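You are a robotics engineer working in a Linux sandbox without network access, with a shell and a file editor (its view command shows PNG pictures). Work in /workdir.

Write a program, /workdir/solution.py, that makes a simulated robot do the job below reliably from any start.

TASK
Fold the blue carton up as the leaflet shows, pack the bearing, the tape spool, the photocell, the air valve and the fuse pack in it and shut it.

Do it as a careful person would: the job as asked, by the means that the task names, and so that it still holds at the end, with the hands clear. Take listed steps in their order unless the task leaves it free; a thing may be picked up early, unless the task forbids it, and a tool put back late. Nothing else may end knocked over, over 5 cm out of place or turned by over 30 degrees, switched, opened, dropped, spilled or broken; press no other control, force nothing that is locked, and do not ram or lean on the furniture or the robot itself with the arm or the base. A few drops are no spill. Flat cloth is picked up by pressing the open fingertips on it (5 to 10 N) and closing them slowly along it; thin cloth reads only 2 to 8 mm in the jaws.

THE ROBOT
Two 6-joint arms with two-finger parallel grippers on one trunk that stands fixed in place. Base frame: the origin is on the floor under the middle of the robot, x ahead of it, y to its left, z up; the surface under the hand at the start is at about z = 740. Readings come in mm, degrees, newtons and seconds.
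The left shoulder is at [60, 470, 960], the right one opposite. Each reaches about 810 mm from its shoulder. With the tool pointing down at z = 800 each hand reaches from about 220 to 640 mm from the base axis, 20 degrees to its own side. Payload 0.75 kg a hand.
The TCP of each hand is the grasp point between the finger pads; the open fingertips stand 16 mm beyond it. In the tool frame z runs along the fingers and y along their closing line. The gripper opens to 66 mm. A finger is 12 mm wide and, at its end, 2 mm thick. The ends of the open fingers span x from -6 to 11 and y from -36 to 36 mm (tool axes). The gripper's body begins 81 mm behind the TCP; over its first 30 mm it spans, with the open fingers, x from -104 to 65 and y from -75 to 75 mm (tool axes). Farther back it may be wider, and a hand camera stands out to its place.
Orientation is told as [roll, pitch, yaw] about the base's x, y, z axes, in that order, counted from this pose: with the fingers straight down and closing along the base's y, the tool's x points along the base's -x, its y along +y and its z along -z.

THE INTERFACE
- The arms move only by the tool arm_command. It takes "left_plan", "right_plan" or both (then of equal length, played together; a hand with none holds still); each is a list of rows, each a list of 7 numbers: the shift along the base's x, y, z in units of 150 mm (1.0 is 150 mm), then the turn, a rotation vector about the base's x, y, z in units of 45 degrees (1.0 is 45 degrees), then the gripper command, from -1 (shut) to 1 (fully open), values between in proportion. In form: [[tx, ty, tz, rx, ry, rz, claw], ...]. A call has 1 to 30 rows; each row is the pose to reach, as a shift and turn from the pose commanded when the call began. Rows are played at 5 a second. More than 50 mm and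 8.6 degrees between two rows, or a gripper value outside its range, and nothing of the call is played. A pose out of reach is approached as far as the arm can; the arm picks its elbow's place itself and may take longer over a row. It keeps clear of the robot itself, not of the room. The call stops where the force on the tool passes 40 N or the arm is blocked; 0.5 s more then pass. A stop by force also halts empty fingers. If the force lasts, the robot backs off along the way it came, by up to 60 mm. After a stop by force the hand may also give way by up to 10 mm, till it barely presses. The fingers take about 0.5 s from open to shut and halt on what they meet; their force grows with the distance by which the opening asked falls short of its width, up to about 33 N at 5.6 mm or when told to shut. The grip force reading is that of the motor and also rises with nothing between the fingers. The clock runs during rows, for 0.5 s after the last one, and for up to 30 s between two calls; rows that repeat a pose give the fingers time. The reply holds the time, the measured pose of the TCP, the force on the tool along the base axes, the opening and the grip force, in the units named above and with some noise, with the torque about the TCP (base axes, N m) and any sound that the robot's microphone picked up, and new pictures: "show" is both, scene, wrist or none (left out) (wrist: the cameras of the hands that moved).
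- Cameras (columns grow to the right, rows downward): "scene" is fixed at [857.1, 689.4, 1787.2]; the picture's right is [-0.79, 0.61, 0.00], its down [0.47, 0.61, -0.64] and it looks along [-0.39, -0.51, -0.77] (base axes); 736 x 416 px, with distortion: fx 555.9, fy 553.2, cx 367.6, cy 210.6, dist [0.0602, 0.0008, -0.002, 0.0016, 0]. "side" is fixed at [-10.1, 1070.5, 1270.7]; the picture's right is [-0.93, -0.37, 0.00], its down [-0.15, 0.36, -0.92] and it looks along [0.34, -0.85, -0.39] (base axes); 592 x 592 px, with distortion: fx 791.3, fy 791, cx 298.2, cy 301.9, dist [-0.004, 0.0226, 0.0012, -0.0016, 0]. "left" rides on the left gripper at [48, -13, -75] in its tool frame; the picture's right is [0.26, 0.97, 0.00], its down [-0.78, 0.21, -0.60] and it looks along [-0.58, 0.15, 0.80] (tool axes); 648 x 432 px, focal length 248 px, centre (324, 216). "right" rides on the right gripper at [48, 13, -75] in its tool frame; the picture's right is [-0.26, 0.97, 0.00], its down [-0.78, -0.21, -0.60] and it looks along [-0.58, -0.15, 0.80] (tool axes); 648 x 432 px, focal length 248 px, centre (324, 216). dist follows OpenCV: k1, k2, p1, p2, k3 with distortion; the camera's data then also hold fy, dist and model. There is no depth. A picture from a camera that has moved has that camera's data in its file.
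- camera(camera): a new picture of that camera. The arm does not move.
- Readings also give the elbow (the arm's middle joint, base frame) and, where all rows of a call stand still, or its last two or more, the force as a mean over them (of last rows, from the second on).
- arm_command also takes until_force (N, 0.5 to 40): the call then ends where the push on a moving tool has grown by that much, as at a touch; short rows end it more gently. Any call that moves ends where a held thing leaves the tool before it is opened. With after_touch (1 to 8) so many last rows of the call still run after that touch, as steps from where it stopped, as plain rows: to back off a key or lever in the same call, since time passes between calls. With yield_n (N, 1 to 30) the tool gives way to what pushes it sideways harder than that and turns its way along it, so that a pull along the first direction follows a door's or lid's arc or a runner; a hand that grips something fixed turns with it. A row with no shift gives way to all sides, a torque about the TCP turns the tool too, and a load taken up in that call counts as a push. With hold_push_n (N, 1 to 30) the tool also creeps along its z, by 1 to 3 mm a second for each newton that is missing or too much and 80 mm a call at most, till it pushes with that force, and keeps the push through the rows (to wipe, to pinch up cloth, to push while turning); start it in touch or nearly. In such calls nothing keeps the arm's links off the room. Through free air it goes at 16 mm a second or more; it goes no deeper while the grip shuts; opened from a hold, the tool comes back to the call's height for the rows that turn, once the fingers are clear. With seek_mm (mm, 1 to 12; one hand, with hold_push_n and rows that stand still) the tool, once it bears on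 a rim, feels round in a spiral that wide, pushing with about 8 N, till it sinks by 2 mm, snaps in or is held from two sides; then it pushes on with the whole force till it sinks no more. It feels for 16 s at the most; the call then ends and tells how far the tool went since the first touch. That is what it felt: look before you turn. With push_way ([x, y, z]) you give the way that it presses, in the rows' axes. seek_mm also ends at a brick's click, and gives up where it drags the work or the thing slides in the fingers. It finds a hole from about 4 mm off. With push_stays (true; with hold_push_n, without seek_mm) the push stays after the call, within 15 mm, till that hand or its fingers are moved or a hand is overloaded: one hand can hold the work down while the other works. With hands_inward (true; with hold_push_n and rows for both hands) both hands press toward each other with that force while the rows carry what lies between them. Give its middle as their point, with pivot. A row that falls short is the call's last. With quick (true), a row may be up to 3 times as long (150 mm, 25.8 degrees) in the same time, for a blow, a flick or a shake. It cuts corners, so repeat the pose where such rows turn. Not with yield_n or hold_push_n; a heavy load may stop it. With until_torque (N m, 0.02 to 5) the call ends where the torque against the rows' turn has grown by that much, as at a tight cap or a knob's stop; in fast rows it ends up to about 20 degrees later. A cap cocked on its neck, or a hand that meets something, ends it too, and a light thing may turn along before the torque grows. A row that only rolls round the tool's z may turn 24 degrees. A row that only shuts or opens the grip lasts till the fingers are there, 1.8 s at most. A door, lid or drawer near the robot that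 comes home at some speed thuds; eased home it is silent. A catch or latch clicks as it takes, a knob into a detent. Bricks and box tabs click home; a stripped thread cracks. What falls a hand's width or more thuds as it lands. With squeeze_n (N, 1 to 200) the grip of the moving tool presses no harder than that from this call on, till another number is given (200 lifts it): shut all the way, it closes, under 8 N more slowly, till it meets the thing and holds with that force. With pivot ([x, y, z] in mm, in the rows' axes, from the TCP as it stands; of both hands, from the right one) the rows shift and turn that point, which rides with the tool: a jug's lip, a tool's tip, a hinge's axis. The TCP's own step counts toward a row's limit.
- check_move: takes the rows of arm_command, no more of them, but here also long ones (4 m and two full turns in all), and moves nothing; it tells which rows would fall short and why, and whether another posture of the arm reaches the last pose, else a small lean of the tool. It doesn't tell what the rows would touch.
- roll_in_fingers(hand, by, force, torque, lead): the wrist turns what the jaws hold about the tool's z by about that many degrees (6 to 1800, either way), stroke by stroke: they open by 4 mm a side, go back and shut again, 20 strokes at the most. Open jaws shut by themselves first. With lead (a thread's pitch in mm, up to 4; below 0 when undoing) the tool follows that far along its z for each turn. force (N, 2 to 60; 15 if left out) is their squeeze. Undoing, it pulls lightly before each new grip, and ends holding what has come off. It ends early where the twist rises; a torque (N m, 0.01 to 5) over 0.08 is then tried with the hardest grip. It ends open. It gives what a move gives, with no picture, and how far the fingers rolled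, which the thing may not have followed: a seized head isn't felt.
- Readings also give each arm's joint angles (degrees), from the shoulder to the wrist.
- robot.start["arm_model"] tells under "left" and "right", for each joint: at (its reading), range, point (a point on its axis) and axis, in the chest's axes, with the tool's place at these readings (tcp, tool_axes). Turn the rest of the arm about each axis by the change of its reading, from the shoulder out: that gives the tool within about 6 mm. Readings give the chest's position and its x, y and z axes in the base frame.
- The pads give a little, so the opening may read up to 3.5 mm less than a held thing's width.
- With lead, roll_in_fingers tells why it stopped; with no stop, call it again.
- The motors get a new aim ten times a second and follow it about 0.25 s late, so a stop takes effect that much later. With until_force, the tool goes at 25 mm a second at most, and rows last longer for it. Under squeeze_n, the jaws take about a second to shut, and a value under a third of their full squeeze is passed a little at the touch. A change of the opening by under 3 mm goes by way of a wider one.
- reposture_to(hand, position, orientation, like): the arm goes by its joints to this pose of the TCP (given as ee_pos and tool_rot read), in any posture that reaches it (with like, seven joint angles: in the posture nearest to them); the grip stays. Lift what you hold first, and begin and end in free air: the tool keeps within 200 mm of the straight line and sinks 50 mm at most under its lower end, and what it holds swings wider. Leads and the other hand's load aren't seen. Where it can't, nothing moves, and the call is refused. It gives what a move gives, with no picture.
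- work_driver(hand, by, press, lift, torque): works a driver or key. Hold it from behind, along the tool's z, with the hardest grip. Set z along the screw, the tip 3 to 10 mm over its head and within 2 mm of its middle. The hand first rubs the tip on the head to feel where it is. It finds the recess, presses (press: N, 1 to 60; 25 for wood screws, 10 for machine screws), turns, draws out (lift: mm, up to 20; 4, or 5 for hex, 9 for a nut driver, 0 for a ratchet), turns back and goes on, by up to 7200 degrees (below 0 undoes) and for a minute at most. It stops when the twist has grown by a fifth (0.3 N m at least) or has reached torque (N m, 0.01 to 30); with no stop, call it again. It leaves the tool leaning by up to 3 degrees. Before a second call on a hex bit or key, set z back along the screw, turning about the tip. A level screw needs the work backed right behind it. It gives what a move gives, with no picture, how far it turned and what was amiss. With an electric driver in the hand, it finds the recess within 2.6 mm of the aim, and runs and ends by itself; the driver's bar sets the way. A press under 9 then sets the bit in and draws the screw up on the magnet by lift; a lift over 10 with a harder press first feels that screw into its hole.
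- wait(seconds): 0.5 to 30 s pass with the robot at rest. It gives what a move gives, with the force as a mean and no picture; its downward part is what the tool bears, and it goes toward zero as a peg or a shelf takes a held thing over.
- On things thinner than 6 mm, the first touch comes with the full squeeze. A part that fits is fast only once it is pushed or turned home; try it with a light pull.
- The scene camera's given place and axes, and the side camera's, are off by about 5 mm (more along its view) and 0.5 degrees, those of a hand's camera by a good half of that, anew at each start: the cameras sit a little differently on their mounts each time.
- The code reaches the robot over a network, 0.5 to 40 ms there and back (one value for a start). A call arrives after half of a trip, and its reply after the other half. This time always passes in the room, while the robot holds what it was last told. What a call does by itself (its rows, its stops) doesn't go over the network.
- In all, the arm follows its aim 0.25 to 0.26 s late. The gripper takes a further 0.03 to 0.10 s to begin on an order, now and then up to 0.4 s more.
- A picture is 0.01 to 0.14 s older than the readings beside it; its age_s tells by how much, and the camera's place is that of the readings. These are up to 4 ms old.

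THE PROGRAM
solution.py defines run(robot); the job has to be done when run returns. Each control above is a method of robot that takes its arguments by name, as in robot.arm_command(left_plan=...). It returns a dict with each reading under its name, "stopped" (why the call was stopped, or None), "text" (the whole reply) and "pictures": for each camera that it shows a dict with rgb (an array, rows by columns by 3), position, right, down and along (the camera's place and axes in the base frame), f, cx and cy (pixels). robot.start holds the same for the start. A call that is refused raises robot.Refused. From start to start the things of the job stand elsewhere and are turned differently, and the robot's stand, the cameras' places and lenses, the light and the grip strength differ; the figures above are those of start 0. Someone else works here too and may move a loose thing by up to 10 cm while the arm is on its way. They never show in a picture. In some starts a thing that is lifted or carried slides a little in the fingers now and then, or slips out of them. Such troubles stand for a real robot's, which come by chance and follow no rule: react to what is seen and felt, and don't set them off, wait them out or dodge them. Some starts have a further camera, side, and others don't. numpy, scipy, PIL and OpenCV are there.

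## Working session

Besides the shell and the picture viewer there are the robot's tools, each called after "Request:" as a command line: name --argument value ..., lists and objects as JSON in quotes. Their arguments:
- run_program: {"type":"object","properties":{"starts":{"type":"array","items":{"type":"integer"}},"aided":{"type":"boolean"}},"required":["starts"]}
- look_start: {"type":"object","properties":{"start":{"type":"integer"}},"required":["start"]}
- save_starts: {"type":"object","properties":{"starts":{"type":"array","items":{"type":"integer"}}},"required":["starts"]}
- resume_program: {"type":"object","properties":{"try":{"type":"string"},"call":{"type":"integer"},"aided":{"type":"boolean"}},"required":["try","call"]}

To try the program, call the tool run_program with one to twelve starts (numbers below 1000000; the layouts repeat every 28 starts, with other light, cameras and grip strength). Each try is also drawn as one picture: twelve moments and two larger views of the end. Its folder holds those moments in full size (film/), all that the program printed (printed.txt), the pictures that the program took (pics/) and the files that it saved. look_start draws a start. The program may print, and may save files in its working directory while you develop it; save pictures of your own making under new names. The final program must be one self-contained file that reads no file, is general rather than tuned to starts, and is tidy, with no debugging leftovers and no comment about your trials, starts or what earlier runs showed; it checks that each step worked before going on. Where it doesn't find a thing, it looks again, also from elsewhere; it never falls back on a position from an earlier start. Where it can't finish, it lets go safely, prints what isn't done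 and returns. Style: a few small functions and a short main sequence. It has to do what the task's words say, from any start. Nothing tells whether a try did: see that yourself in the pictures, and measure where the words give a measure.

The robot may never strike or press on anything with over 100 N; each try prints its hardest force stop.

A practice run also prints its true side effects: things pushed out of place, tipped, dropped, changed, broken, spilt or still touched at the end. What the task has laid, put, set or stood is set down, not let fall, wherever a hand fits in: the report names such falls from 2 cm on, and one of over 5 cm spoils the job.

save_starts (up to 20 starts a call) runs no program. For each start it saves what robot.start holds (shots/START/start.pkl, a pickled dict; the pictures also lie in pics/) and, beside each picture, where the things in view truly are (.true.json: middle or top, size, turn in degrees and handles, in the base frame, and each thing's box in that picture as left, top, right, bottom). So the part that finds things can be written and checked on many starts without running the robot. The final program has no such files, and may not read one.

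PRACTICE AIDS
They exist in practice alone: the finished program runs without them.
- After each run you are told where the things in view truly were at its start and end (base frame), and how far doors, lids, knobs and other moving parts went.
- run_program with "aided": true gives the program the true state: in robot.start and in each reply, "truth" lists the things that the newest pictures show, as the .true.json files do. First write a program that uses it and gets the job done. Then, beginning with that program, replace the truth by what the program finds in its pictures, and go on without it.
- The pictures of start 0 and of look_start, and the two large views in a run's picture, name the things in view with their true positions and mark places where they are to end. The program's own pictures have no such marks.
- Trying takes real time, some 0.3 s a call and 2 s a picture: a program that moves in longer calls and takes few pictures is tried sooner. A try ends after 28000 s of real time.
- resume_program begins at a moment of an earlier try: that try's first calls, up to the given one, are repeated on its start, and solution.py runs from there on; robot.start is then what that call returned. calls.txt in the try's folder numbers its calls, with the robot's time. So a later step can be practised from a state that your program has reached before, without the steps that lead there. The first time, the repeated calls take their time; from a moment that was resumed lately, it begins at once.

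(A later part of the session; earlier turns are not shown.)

View /workdir/tmp/m.png

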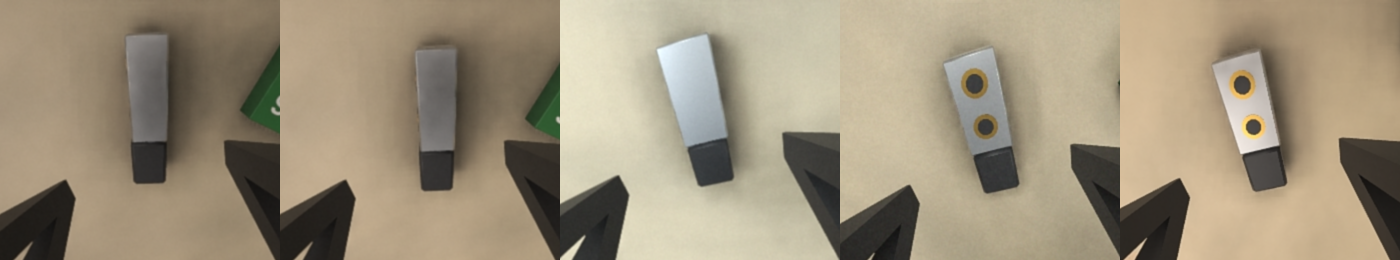

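```bash
cd /workdir && grep -n "port" src/b_things.py | head -20 && grep -n "68 \* Z" src/*.py && cat src/d_pack.py
```

```text
54:        support = np.sort(near, 0)[-3:].mean(0)
57:                support[np.linalg.norm(places[0] - other.place, axis=2) < 40] = 0
58:        i, j = np.unravel_index(support.argmax(), support.shape)
69:    steel, black, port = (72, 76, 88), (33, 35, 42), (54, 49, 40)
76:                 (-14, (25, 13), (92, 97, 113)), (25, (14, 13), black), (-26, 6, port), (-4, 6, port)),
src/d_pack.py:180:        self.hover(arm, p + 68 * Z, R, 0, bow=0)


class Packer(Hands):
    """Finds the things, and moves the parts."""

    def __init__(self, robot):
        super().__init__(robot)
        self.parts, self.surveys, self.covered_before, self.nearest = parts(), 0, {}, 399

    def look_round(self):
        """Views of the table from several places of both hands, and from other places the next time."""
        views, extra = [], self.carton.top()[2] / 2
        shift = np.array([[0, 0, 0], [20, 50, 0], [-10, 20, 20]])[self.surveys % 3]
        self.surveys += 1
        for arm in self.arms:
            self.repose(arm, np.array([390, 220 * arm.side, TABLE + 260]))
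        for p, lean, facing in (([400, 230, 250], 0 * X, X), ([330, 450, 250], 5 * Y, -Y),
                                ([430, 360, 250], 14 * Y - 14 * X, X - Y), ([500, 290, 230], 12 * X, X),
                                ([370, 290, 230], -18 * X, X), ([420, 200, 170 + extra], -8 * X - 20 * Y, -Y),
                                ([350, 150, 160 + extra], 10 * X + 10 * Y, X - Y)):
            for arm in self.arms:
                mirror = np.array([1, arm.side, 1])
                self.use(arm, DOWN)
                arm.fly((p + shift) * mirror + TABLE * Z, tool_axes(lean * mirror, facing * mirror), OPEN)
                arm.to()
            reply = self.play(free=True, show="wrist")
            views += [View(reply, arm) for arm in self.arms]
        return views

    def survey(self):
        """Find the carton and the parts afresh."""
        views = self.look_round()
        scene = View(self.robot.camera(camera="scene"))
        for i, arm in enumerate(self.arms):
            if arm.fingers is None:
                brightest = np.max([np.where(view.blue, 160, view.rgb.max(2)) for view in views[i::2]], 0)
                arm.fingers = brightest < 0.55 * np.percentile(brightest, 80)
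                arm.error[13:16] = camera_shift(views[i], brightest)
        self.place(find_carton(self.carton, [scene] + [view.true() for view in views[-6:-2]]))
        self.doubt[38:41, 38:41] += np.diag([15, 15, 3]) ** 2
        self.measure(views)
        views.sort(key=lambda view: -view.blue.sum())
        if sum(self.fit(view, 0) for view in views) < 3:
            raise Failed("the carton is not to be seen")
        views, known = [scene] + [view.true() for view in views], [part for part in self.parts if part.packed]
        for part in self.parts:
            if not part.packed and part.find(views, known, (480, 0, TABLE), (300, 620)):
                known.append(part)
        self.lost = False

    def let_go(self):
        """Put back what a hand still holds, and draw both hands back."""
        for arm in self.arms:
            arm.halt()
        for arm in self.arms:
            with contextlib.suppress(Failed, self.robot.Refused):
                if arm.picked_at and arm.width > 12:
                    p, R = arm.picked_at
                    self.hover(arm, self.local(p) + 60 * Z, R, 0, bow=0)
                    self.play()
                    arm.to(p)
                    self.play(until_force=12)
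            with contextlib.suppress(Failed, self.robot.Refused):
                arm.picked_at, arm.gap = None, arm.width
                arm.to(gap=min(OPEN, arm.width + 10), rows=3)
                arm.by(-70 * arm.aim()[1][:, 2])
                self.rise(arm, max(120, self.carton.top()[2] + 20))
                self.play()
            arm.halt()

    def arm_for(self, part):
        return self.arms[int(part.where()[1] < 0)]

    def is_far(self, part):
        return np.linalg.norm(self.arm_for(part).outward(part.place)) > 590

    def spot(self, part):
        """Bring a hand over the part, wherever that lies by now, and return that arm."""
        for _ in range(4):
            arm, place = self.arm_for(part), part.place
            facing = unit(arm.outward(place))
            if not part.round:
                facing = arc(X, Y, part.yaw) * np.sign(arc(X, Y, part.yaw) @ facing)
            R = tool_axes(arm.lean_for(place), facing)
            self.hover(arm, self.local(place - 70 * R[:, 2]), R)
            if not part.find([self.view(arm).true()], self.parts, place):
                break
            askew = 0 if part.round else abs(np.cross(facing, arc(X, Y, part.yaw))[2])
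            if np.linalg.norm(part.place - place) < 8 and askew < 0.08:
                return arm
        raise Failed(f"the {part.name} is not to be seen")

    def lower(self, arm, p):
        """Bring the fingertips down to p, unless the hand comes to rest on something."""
        arm.to(p + 7 * Z, step=10)
        self.play()
        free = arm.tip()[2] < p[2] + 12
        arm.to(p if free else arm.tip())
        arm.to()
        return free

    def pick(self, arm, part, R):
        gap = min(OPEN, part.width + 18)
        low = 3.5 + abs(R[2, 1]) * gap / 2
        self.use(arm, R)
        arm.to(part.place + (low + 24) * Z, R, gap)
        if not self.lower(arm, part.place + low * Z):
            raise Failed(f"the fingers do not get down beside the {part.name}")
        arm.to(gap=0, rows=3)
        self.play()
        arm.picked_at = arm.aim()
        self.check_grip(arm, part)
        return low

    def check_grip(self, arm, part):
        if arm.width < 12:
            raise Failed(f"the {part.name} is not in the fingers")

    def put(self, arm, part, p, R):
        """Set the part that the hand holds down at p, and draw the open hand back."""
        self.move(arm, p + 45 * Z)
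        self.play()
        self.check_grip(arm, part)
        p = p + (arm.aim()[0] - arm.tip()) * [1, 1, 0] @ self.axes
        self.move(arm, p + 24 * Z)
        self.lower(arm, self.at(p))
        arm.picked_at = None
        arm.to(gap=min(OPEN, arm.width + 8))
        arm.to(rows=2)
        arm.to(self.at(p) - 75 * R[:, 2], step=15)
        arm.to(gap=OPEN, rows=2)

    def work_pose(self, forward=0):
        """Where both hands reach the carton, clear of the robot's stand, or so much toward its front from there."""
        x = max(self.nearest, 399 + min(self.back.misreading(270 * X + TABLE * Z)[0], 15))
        return np.array([x, self.front.side * (10 + forward), 180 * round(self.pose[2] / 180)])

    def room(self, places):
        """How far places are from the blank on its way to the work pose, from where the raised lid hinders a hand,
        and from where a hand lies low behind the flap."""
        card = np.insert(np.argwhere(self.carton.labels.T >= 0)[::50] - 350, 2, 0, 1)
        way = posed(card, np.linspace(self.pose, self.work_pose(), 6))
        return np.min([KDTree(points).query(places)[0] - 5 * i for i, points in enumerate(way)]
                      + [np.linalg.norm(places[..., :2] - self.work_pose(-back)[:2], axis=-1) - radius
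                         for back, radius in ((158, 205), (375, 28))], 0)

    def set_aside(self, arm, part):
        """Move the part under this hand to the nearest free place that is easy to reach."""
        places = grid(range(330, 510, 15), arm.side * np.arange(250, 480, 15), [TABLE]).reshape(-1, 3)
        cost = np.linalg.norm(places - part.place, axis=1) + 2000 * (self.room(places) < part.length / 2 + 15)
        for other in self.parts:
            if other is not part:
                cost += 20 * np.maximum(0, 100 - np.linalg.norm(places - other.where(), axis=1))
        low = self.pick(arm, part, arm.aim()[1])
        swing = turn(-1.5 * arm.side * np.linalg.norm(arm.lean_for(part.place)) * Z)
        p, R = self.local(places[cost.argmin()] + low * Z), swing @ arm.aim()[1]
        self.hover(arm, p + 45 * Z, R, 0, bow=0)
        self.put(arm, part, p, R)
        if not part.find([self.view(arm).true()], self.parts, self.at(p)):
            raise Failed(f"the {part.name} is not where it was put")

    def clear_room(self):
        for part in sorted(self.parts, key=lambda part: -self.room(part.where())):
            if self.room(part.place) < part.length / 2 or self.is_far(part):
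                self.set_aside(self.spot(part), part)

    def carry_in(self, part):
        self.park(self.other(self.arm_for(part)))
        arm = self.spot(part)
        if self.is_far(part):
            self.set_aside(arm, part)
            arm = self.spot(part)
        x, y, yaw = part.slot
        p, facing = np.array([x, 4 + y * self.front.side, 6.5]), unit(-arm.aim()[1][:, 0] * [1, 1, 0])
        lean = np.interp(np.linalg.norm(arm.outward(self.at(p))), [560, 600, 655], [0, 16, 30])
        sense = 1 if np.linalg.norm(arm.outward(part.place)) > 440 + 1.3 * lean else -1
        self.pick(arm, part, tool_axes(sense * lean * facing, facing))
        facing = arc(-X, self.inward(arm), yaw)
        R = self.tool(lean * facing, sense * facing)
        self.hover(arm, p + 68 * Z, R, 0, bow=0)
        self.play()
        self.look(self.other(arm))
        self.put(arm, part, p, R)
        self.play()
        part.place = self.at(p * [1, 1, 0])

    def pack(self, part):
        """Put the part in the tray. It is there once more of the floor is covered."""
        for _ in range(3):
            self.park(self.back)
            self.play(free=True)
            view = self.look_from_front(-50 * Y + 130 * Z, moved=4)
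            floor = view.project(self.at(grid(range(-88, 89), range(-70, 71), [15])))
            covered = sample(~view.blue & ~view.arm.fingers, floor).sum()
            part.packed = covered > self.covered_before.setdefault(part.name, covered) + 500
            if part.packed:
                return
            self.carry_in(part)
        raise Failed(f"the {part.name} is not in the carton")
```

```bash
cd /workdir && cat mk.sh && cat src/f_main.py && wc -l src/*.py
```

```text
cd /workdir; if [ -n "$2" ]; then python3 tools/st.py $2 $3 > dev/state.py; echo "RESUME = 1" >> dev/state.py; else echo "RESUME = 0" > dev/state.py; fi
cat src/*.py dev/aided.py dev/state.py dev/$1.py dev/harness.py > solution.py; python3 tools/mock.py ${S:-3} 2>&1 | grep -v '\^^\|^Trace' | tail -14 | cut -c1-170


def attempt(job, name, step):
    """Try a step a few times. After a failure or a stop, let go and look at everything again."""
    for _ in range(TRIES):
        try:
            if job.lost:
                job.survey()
            step()
            return True
        except (Failed, job.robot.Refused) as why:
            print(f"Could not {name}: {why}")
            job.lost = True
        finally:
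            if job.lost:
                job.let_go()
    return False


def run(robot):
    job = Job(robot)
    steps = job.steps()
    while steps and attempt(job, *steps[0]):
        steps.pop(0)
    print("Not done: " + ", ".join(name for name, _ in steps) if steps else "The carton is packed and shut.")
  280 src/a_arm.py
  284 src/b_see.py
   77 src/b_things.py
   91 src/c_hands.py
  199 src/d_pack.py
  407 src/e_job.py
   25 src/f_main.py
 1363 total
```

```bash
cd /workdir && cat src/a_arm.py src/c_hands.py
```

```text
import contextlib
import copy
import functools
import re

import cv2
import numpy as np
from scipy.ndimage import binary_dilation, binary_opening, map_coordinates, maximum_filter
from scipy.optimize import approx_fprime
from scipy.spatial import KDTree
from scipy.spatial.transform import Rotation

X, Y, Z = np.eye(3)
TABLE = 740.0
OPEN = 66.0
LID = 153.2
HOLD = 16.0
TRIES = 5
SIDES = ("near", X), ("far", -X)
DOWN = np.diag([-1.0, 1.0, -1.0])
TIP = np.array([4.0, 0.0, 16.0])
LINKS = np.array([[0, 0, 0], [59.55, 0, 300], [0, 0, 200], [0, 0, 100], [0, 0, 104.7], [0, 0, 95]])
LIMITS = np.array([[-175, -104, 2, -175, -105, -175], [175, 70, 178, 175, 126, 175]])
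STIFFNESS = np.radians([75, 275, 290, 76, 160, 10.4])
MOST_BEND = 6.8


class Failed(Exception):
    """A step did not do what it should."""


def unit(v):
    return v / np.linalg.norm(v, axis=-1, keepdims=True)


def turn(degrees):
    """Rotation matrix of a rotation vector."""
    return cv2.Rodrigues(np.radians(degrees))[0]


def turn_of(R):
    return np.degrees(Rotation.from_matrix(R).as_rotvec())


def arc(a, b, degrees):
    """The direction so many degrees from a toward b."""
    return a * np.cos(np.radians(degrees)) + b * np.sin(np.radians(degrees))


def wrap(degrees):
    return (degrees + 180) % 360 - 180


def tool_axes(lean, facing):
    """Tool axes with the fingers leaning so many degrees toward x and y, and the camera looking that way."""
    z = unit(np.tan(np.radians(lean)) - Z)
    y = unit(np.cross(facing, z))
    return np.stack([np.cross(y, z), y, z], 1)


class Arm:
    """One arm. Moves are queued in true coordinates, with sag, friction and a wanted push fed forward."""

    def __init__(self, name, reply):
        self.name, self.side = name, 1 if name == "left" else -1
        self.shoulder = np.array([60.0, 470.0 * self.side, 960.0])
        self.error, self.fingers, self.picked_at = np.zeros(19), None, None
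        self.read(reply)
        self.halt()
        self.sent, self.gap, self.point, self.finger, self.lags = self.reading, OPEN, TIP, 0, []

    def halt(self):
        """Drop what is queued, and go on from where the arm is."""
        self.q, self.way, self.push, self.rows = self.joints, np.zeros(6), 0 * Z, []

    def resume(self, rows):
        """Queue these rows anew, after a stop has set the command to where the arm is."""
        still = copy.copy(self)
        still.halt()
        self.sent, self.rows = self.chain(self.joints - still.lag())[2:], []
        for row in rows:
            self.add_row(*row)

    def read(self, reply):
        self.joints = np.delete(np.array(reply[self.name + "_joint angles"], float), 2)
        R = Rotation.from_euler("xyz", reply[self.name + "_tool_rot"], degrees=True).as_matrix() @ DOWN
        self.reading = np.array(reply[self.name + "_ee_pos"], float), R
        self.width = reply[self.name + "_gripper_width"]
        self.force = np.linalg.norm(reply[self.name + "_ft_force"])

    def chain(self, q):
        """Joint points, joint axes, TCP and tool axes of the nominal arm."""
        p, R, points, axes = self.shoulder, np.eye(3), [], []
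        roll = -self.side * Z
        for angle, axis, link in zip(q, (roll, Y, Y, roll, Y, roll), LINKS):
            points.append(p)
            axes.append(R @ axis)
            R = R @ turn(axis * angle)
            p = p + R @ link
        return np.array(points), np.array(axes), p, R

    def inverse(self, p, R):
        wrist = p - LINKS[4:, 2].sum() * R[:, 2] - self.shoulder
        a, b, d = np.linalg.norm(LINKS[1]), LINKS[2:4, 2].sum(), np.linalg.norm(wrist)
        if d > a + b - 1:
            raise Failed("out of reach")
        kink = np.arctan2(LINKS[1, 0], LINKS[1, 2])
        q1 = np.arctan2(wrist[1], wrist[0])
        q2 = np.arccos(wrist[2] / d) - np.arccos((a * a + d * d - b * b) / (2 * a * d)) - kink
        q3 = np.pi - np.arccos((a * a + b * b - d * d) / (2 * a * b)) + kink
        M = Rotation.from_euler("ZY", [q1, q2 + q3]).as_matrix().T @ R
        q4, q5, q6 = np.arctan2(M[1, 2], M[0, 2]), np.arccos(min(M[2, 2], 1)), np.arctan2(M[2, 1], -M[2, 0])
        both = np.degrees([[q1, q2, q3, q4, q5, q6], [q1, q2, q3, q4 + np.pi, -q5, q6 + np.pi]])
        return wrap(both * [-self.side, 1, 1, -self.side, 1, -self.side])

    def true_tool(self, q, error):
        """Tool pose with joint offsets, a shifted and tilted mount and longer links."""
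        points, _, p, R = self.chain(q + error[:6])
        p = p + unit(points[2] - points[1]) * error[11] + unit(points[4] - points[2]) * error[12]
        tilt = turn([*error[9:11], 0])
        return self.shoulder + error[6:9] + tilt @ (p - self.shoulder), tilt @ R

    def misreading(self, p):
        """How far the tool truly is from where it is read, when it reaches inward to this place."""
        return self.true_tool(self.inverse(p, tool_axes(-22 * self.side * Y, X))[0], self.error)[0] - p

    def true_view(self, view, error, wobble=np.zeros(6)):
        """A view of this hand's camera, from where that truly is. The wobble shifts and turns the hand further."""
        (p0, R0), (p, R) = self.chain(view.joints)[2:], self.true_tool(view.joints, error)
        R, view = turn(wobble[3:]) @ R, copy.copy(view)
        view.position = p + wobble[:3] + R @ ((view.position - p0) @ R0 + error[13:16])
        view.axes = R @ turn(error[16:]) @ R0.T @ view.axes
        return view

    def outward(self, place):
        return (place - self.shoulder) * [1, 1, 0]

    def strain(self, place):
        """How far a place lies beyond easy reach, or too near the robot's stand."""
        return max(np.linalg.norm(self.outward(place)) - 590, 320 - place[0])

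    def lean_for(self, place):
        """How the fingers must lean to reach a place on the table."""
        out = self.outward(place)
        return unit(out) * np.interp(np.linalg.norm(out), [550, 640, 675, 725], [0, 17, 28, 46])

    def trailing(self, place):
        """Tool axes with which a fingertip slides on the table without digging in."""
        out = self.outward(place)
        return tool_axes(self.lean_for(place) + unit(out) * np.interp(np.linalg.norm(out), [380, 540], [-22, 0]), out)

    def offset(self, gap):
        return self.point + Y * self.finger * gap / 2

    def aim(self):
        """Where the working point is wanted, and the tool's axes."""
        p, R = self.true_tool(self.q, self.error)
        return p + R @ self.offset(self.gap), R

    def tip(self):
        """Where the working point is."""
        p, R = self.true_tool(self.joints, self.error)
        return p + self.reading[0] - self.chain(self.joints)[2] + R @ self.offset(self.width)

    def solve(self, p, R, gap, near=None):
        """Joint readings that truly put the working point at p."""
        p = p - R @ self.offset(gap)
        p1, R1 = p, R
        for _ in range(3):
            both = self.inverse(p1, R1) - self.error[:6]
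            q = both[0 if near is None else np.abs(both - near).sum(1).argmin()]
            p2, R2 = self.true_tool(q, self.error)
            p1, R1 = p1 + p - p2, R @ R2.T @ R1
        if (q < LIMITS[0]).any() or (q > LIMITS[1]).any():
            raise Failed("beyond a joint's range")
        return q

    def loads(self):
        """Per joint, the terms that its lag is made of: offset, weight, friction and friction under weight."""
        points, axes, _, R = self.chain(self.q)
        masses = (points[1] + points[2]) / 2, (points[2] + points[4]) / 2, points[4] + R @ [-12, 0, 100]
        weight = np.zeros(6)
        for mass, n in zip(masses, (2, 3, 6)):
            weight[:n] += (np.cross(mass - points[:n], -0.00785 * Z) * axes[:n]).sum(1)
        return np.stack([np.ones(6), weight, -self.way, -self.way * abs(weight)], 1)

    def lag(self):
        """How far each joint will rest from its command, by a prior and by the free moves so far."""
        prior = np.array([[0, 0, .11, 0], [.1, .11, .15, .08], [.1, .11, .15, .1],
                          [0, .55, .23, 0], [0, .55, .2, 0], [0, 0, .2, 0]])
        A = np.tile(np.diag((0.12 / np.array([.15, .05, .12, .03])) ** 2), (6, 1, 1))
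        b = np.einsum("jab,jb->ja", A, prior)
        for loads, lag in self.lags:
            loads = loads * (abs(loads[:, 2:3]) > 0.95)
            A, b = A + loads[:, :, None] * loads[:, None], b + loads * lag[:, None]
        return (self.loads() * np.linalg.solve(A, b[..., None])[..., 0]).sum(1)

    def queue(self, q, gap, push):
        self.way = np.clip(self.way + (q - self.q) / 0.1, -1, 1)
        self.q, self.gap, self.push = q, gap, push
        points, axes, p, R = self.chain(q)
        bend = np.cross(axes, p + R @ self.offset(gap) - points) @ push / 1000 / STIFFNESS
        self.add_row(*self.chain(q - self.lag() + bend / max(1, abs(bend[0]) / MOST_BEND))[2:], gap)

    def add_row(self, p, R, gap):
        p0, R0 = self.rows[-1][:2] if self.rows else self.sent
        spin = turn_of(R @ R0.T)
        n = int(max(np.linalg.norm(p - p0) / 48, np.linalg.norm(spin) / 8.4)) + 1
        self.rows += [(p0 + (p - p0) * k / n, turn(spin * k / n) @ R0, gap) for k in range(1, n + 1)]

    def to(self, p=None, R=None, gap=None, push=None, step=20, rows=1):
        """Queue a straight move; what is left out stays."""
        (p0, R0), gap0, push0 = self.aim(), self.gap, self.push
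        p, R, gap, push = (old if new is None else new for old, new in zip((p0, R0, gap0, push0), (p, R, gap, push)))
        spin = turn_of(R @ R0.T)
        n = max(rows, int(max(np.linalg.norm(p - p0) / step, np.linalg.norm(spin) / 7)) + 1)
        for k in np.arange(1, n + 1) / n:
            g = gap0 + (gap - gap0) * k
            self.queue(self.solve(p0 + (p - p0) * k, turn(spin * k) @ R0, g, self.q), g, push0 + (push - push0) * k)

    def by(self, shift, **more):
        self.to(self.aim()[0] + shift, **more)

    def fly(self, p, R, gap, bulge=0 * Z):
        """Queue a move by the joints through free air, bowed out by bulge and easing in at its end."""
        q0, q1 = self.q, self.solve(p, R, gap)
        p, R = self.true_tool((q0 + q1) / 2, self.error)
        bow = (self.inverse(p + bulge, R)[0] - self.inverse(p, R)[0]) * [1, 1, 1, 0, 0, 0]

        def joints(k):
            return q0 + (q1 - q0) * k + 4 * k * (1 - k) * bow
        poses = [self.chain(joints(k))[2:] for k in np.linspace(0, 1, 9)]
        n = int(8 * max(max(np.linalg.norm(a[0] - b[0]) / 42, np.linalg.norm(turn_of(a[1] @ b[1].T)) / 8)
                        for a, b in zip(poses, poses[1:]))) + 1
        for k in [*range(1, n), n - 0.4, n - 0.1, n]:
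            self.queue(joints(k / n), gap, 0 * Z)


class Rig:
    """The robot with its two arms."""

    def __init__(self, robot):
        self.robot, self.lost, self.clicks = robot, True, 0
        self.arms = [Arm(name, robot.start) for name in ("left", "right")]

    def play(self, free=False, show="none", **options):
        """Play what the arms have queued, together. Moves that end in free air teach the joints' lag."""
        moving = [arm for arm in self.arms if arm.rows]
        while any(arm.rows for arm in moving):
            queued = {arm: arm.rows or [(*arm.sent, arm.gap)] for arm in moving}
            plans, n = {}, min(30, max(map(len, queued.values())))
            for arm, rows in queued.items():
                rows, arm.rows = (rows + rows[-1:] * n)[:n], rows[n:]
                p0, R0 = arm.sent
                plans[arm.name + "_plan"] = [np.r_[(p - p0) / 150, turn_of(R @ R0.T) / 45, gap / 33 - 1].tolist()
                                             for p, R, gap in rows]
                arm.sent = rows[-1][:2]
            last = not any(arm.rows for arm in moving)
            reply = self.robot.arm_command(**plans, show=show if last else "none", **options)
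            self.clicks += reply["text"].count("click")
            for arm in self.arms:
                arm.read(reply)
            if reply["stopped"] or "out of reach" in reply["text"]:
                why, self.lost = reply["stopped"] or "out of reach", True
                slip = re.search(r"row (\d+).*left the tool", why)
                for arm, rows in queued.items():
                    if reply["stopped"] or f"{arm.name} hand out of reach" in reply["text"]:
                        arm.resume(rows[min(int(slip[1]), len(rows)) - 1:] if slip else [])
                if not slip:
                    raise Failed(why)
        for arm in (arm for arm in moving if free and not arm.push.any()):
            lags = arm.joints - arm.inverse(*arm.sent)
            arm.lags += [(arm.loads(), lag) for lag in lags if np.abs(lag - arm.lag()).max() < 1]
        return reply

    def repose(self, arm, p):
        """Bring an arm to a pose with the fingers down, at which its command is known exactly."""
        arm.q, arm.push, arm.sent = arm.inverse(p, DOWN)[0], 0 * Z, (p, DOWN)
        arm.read(self.robot.reposture_to(hand=arm.name, position=p.tolist(), orientation=[0, 0, 0],
                                         like=np.insert(arm.q, 2, 0).tolist()))


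class Hands(Tracker):
    """Basic moves, given in the carton's frame."""

    def at(self, p):
        return self.origin + p @ self.axes.T

    def local(self, p):
        return (p - self.origin) @ self.axes

    def tool(self, lean, facing):
        return tool_axes(self.axes @ lean, self.axes @ facing)

    def other(self, arm):
        return self.arms[arm is self.arms[0]]

    def inward(self, arm):
        return Y if arm is self.front else -Y

    def use(self, arm, R, out=0 * Z):
        """Work with the lower corner of the fingertip on the side toward out, or of both."""
        arm.point = TIP + X * np.clip(-40 * R[2, 0], -5.5, 5.5)
        arm.finger = np.sign(R[:, 1] @ self.axes @ out)

    def move(self, arm, p=None, push=None, **more):
        arm.to(None if p is None else self.at(p), push=None if push is None else self.axes @ push, **more)

    def shove(self, arm, p, push, **more):
        """Move with a push on the card, which the other hand, holding it, meets."""
        self.move(arm, p, push, **more)
        holder = self.other(arm)
        self.move(holder, push=push * [-0.6, -0.6, 0] + holder.push * Z, rows=max(1, len(arm.rows) - len(holder.rows)))

    def rise(self, arm, height=80):
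        if arm.push.any():
            arm.to(push=0 * Z)
        arm.by(Z * max(0, TABLE + height - arm.aim()[0][2]), step=25)

    def hover(self, arm, p, R, gap=OPEN, out=0 * Z, bow=1):
        """Fly to p, clear of the parts and the walls, and over the lid if that stands in between."""
        start, R0, top = self.local(arm.aim()[0]), arm.aim()[1], self.carton.top()
        height = np.clip(top[2] + 24, 45, 76)
        self.rise(arm, height)
        self.use(arm, R, out)
        if top[2] > 120 and (start - top)[1] * (p - top)[1] < 0:
            for end in (start, p):
                arm.fly(self.at(top + 60 * np.sign(end - top) * Y + 35 * Z), R, gap)
        bow = min(bow, np.linalg.norm((p - start)[:2]) / 150 + np.linalg.norm(turn_of(R @ R0.T)) / 90)
        arm.fly(self.at(p + Z * max(0, height - p[2])), R, gap, bow * (top[2] < 120) * (50 * arm.side * Y + 40 * Z))
        self.move(arm, p)

    def park(self, arm):
        inward, height = self.inward(arm), max(130, self.carton.top()[2] + 20)
        self.hover(arm, 50 * Y - 280 * inward + height * Z, self.tool(10 * inward, inward))

    def hold(self, arm, p, lean, facing, force=HOLD):
        """Press the card down with shut fingers."""
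        self.hover(arm, p + 45 * Z, self.tool(lean, facing), 0)
        self.play(free=True)
        self.move(arm, p + 12 * Z)
        self.move(arm, p + 4 * Z, rows=2)
        self.move(arm, push=-force * Z, rows=2)
        self.play()

    def touch(self, places):
        """Set fingertips down on the table, and return the heights at which they meet it."""
        for arm, p in places.items():
            self.move(arm, p, step=10)
            self.move(arm, push=-7 * Z, rows=2)
        self.play()
        return {arm: self.local(arm.tip())[2] for arm in places}

    def view(self, arm):
        return View(self.play(free=True, show="wrist"), arm)

    def look(self, *arms, moved=2, earlier=()):
        """Finish the moves queued, and measure the carton with these hands' cameras."""
        for arm in arms:
            if not arm.rows:
                arm.to()
        reply = self.play(free=True, show="wrist")
        views = [*earlier] + [View(reply, arm) for arm in arms]
        self.measure(views)
        if not any([self.fit(view, moved * (view is views[0])) for view in views]):
            raise Failed("the carton is not as it was expected")
        return views[0].true()

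    def look_from_front(self, p=-120 * Y + 90 * Z, moved=2):
        self.hover(self.front, p, self.tool(8 * Y, Y))
        return self.look(self.front, moved=moved)
```

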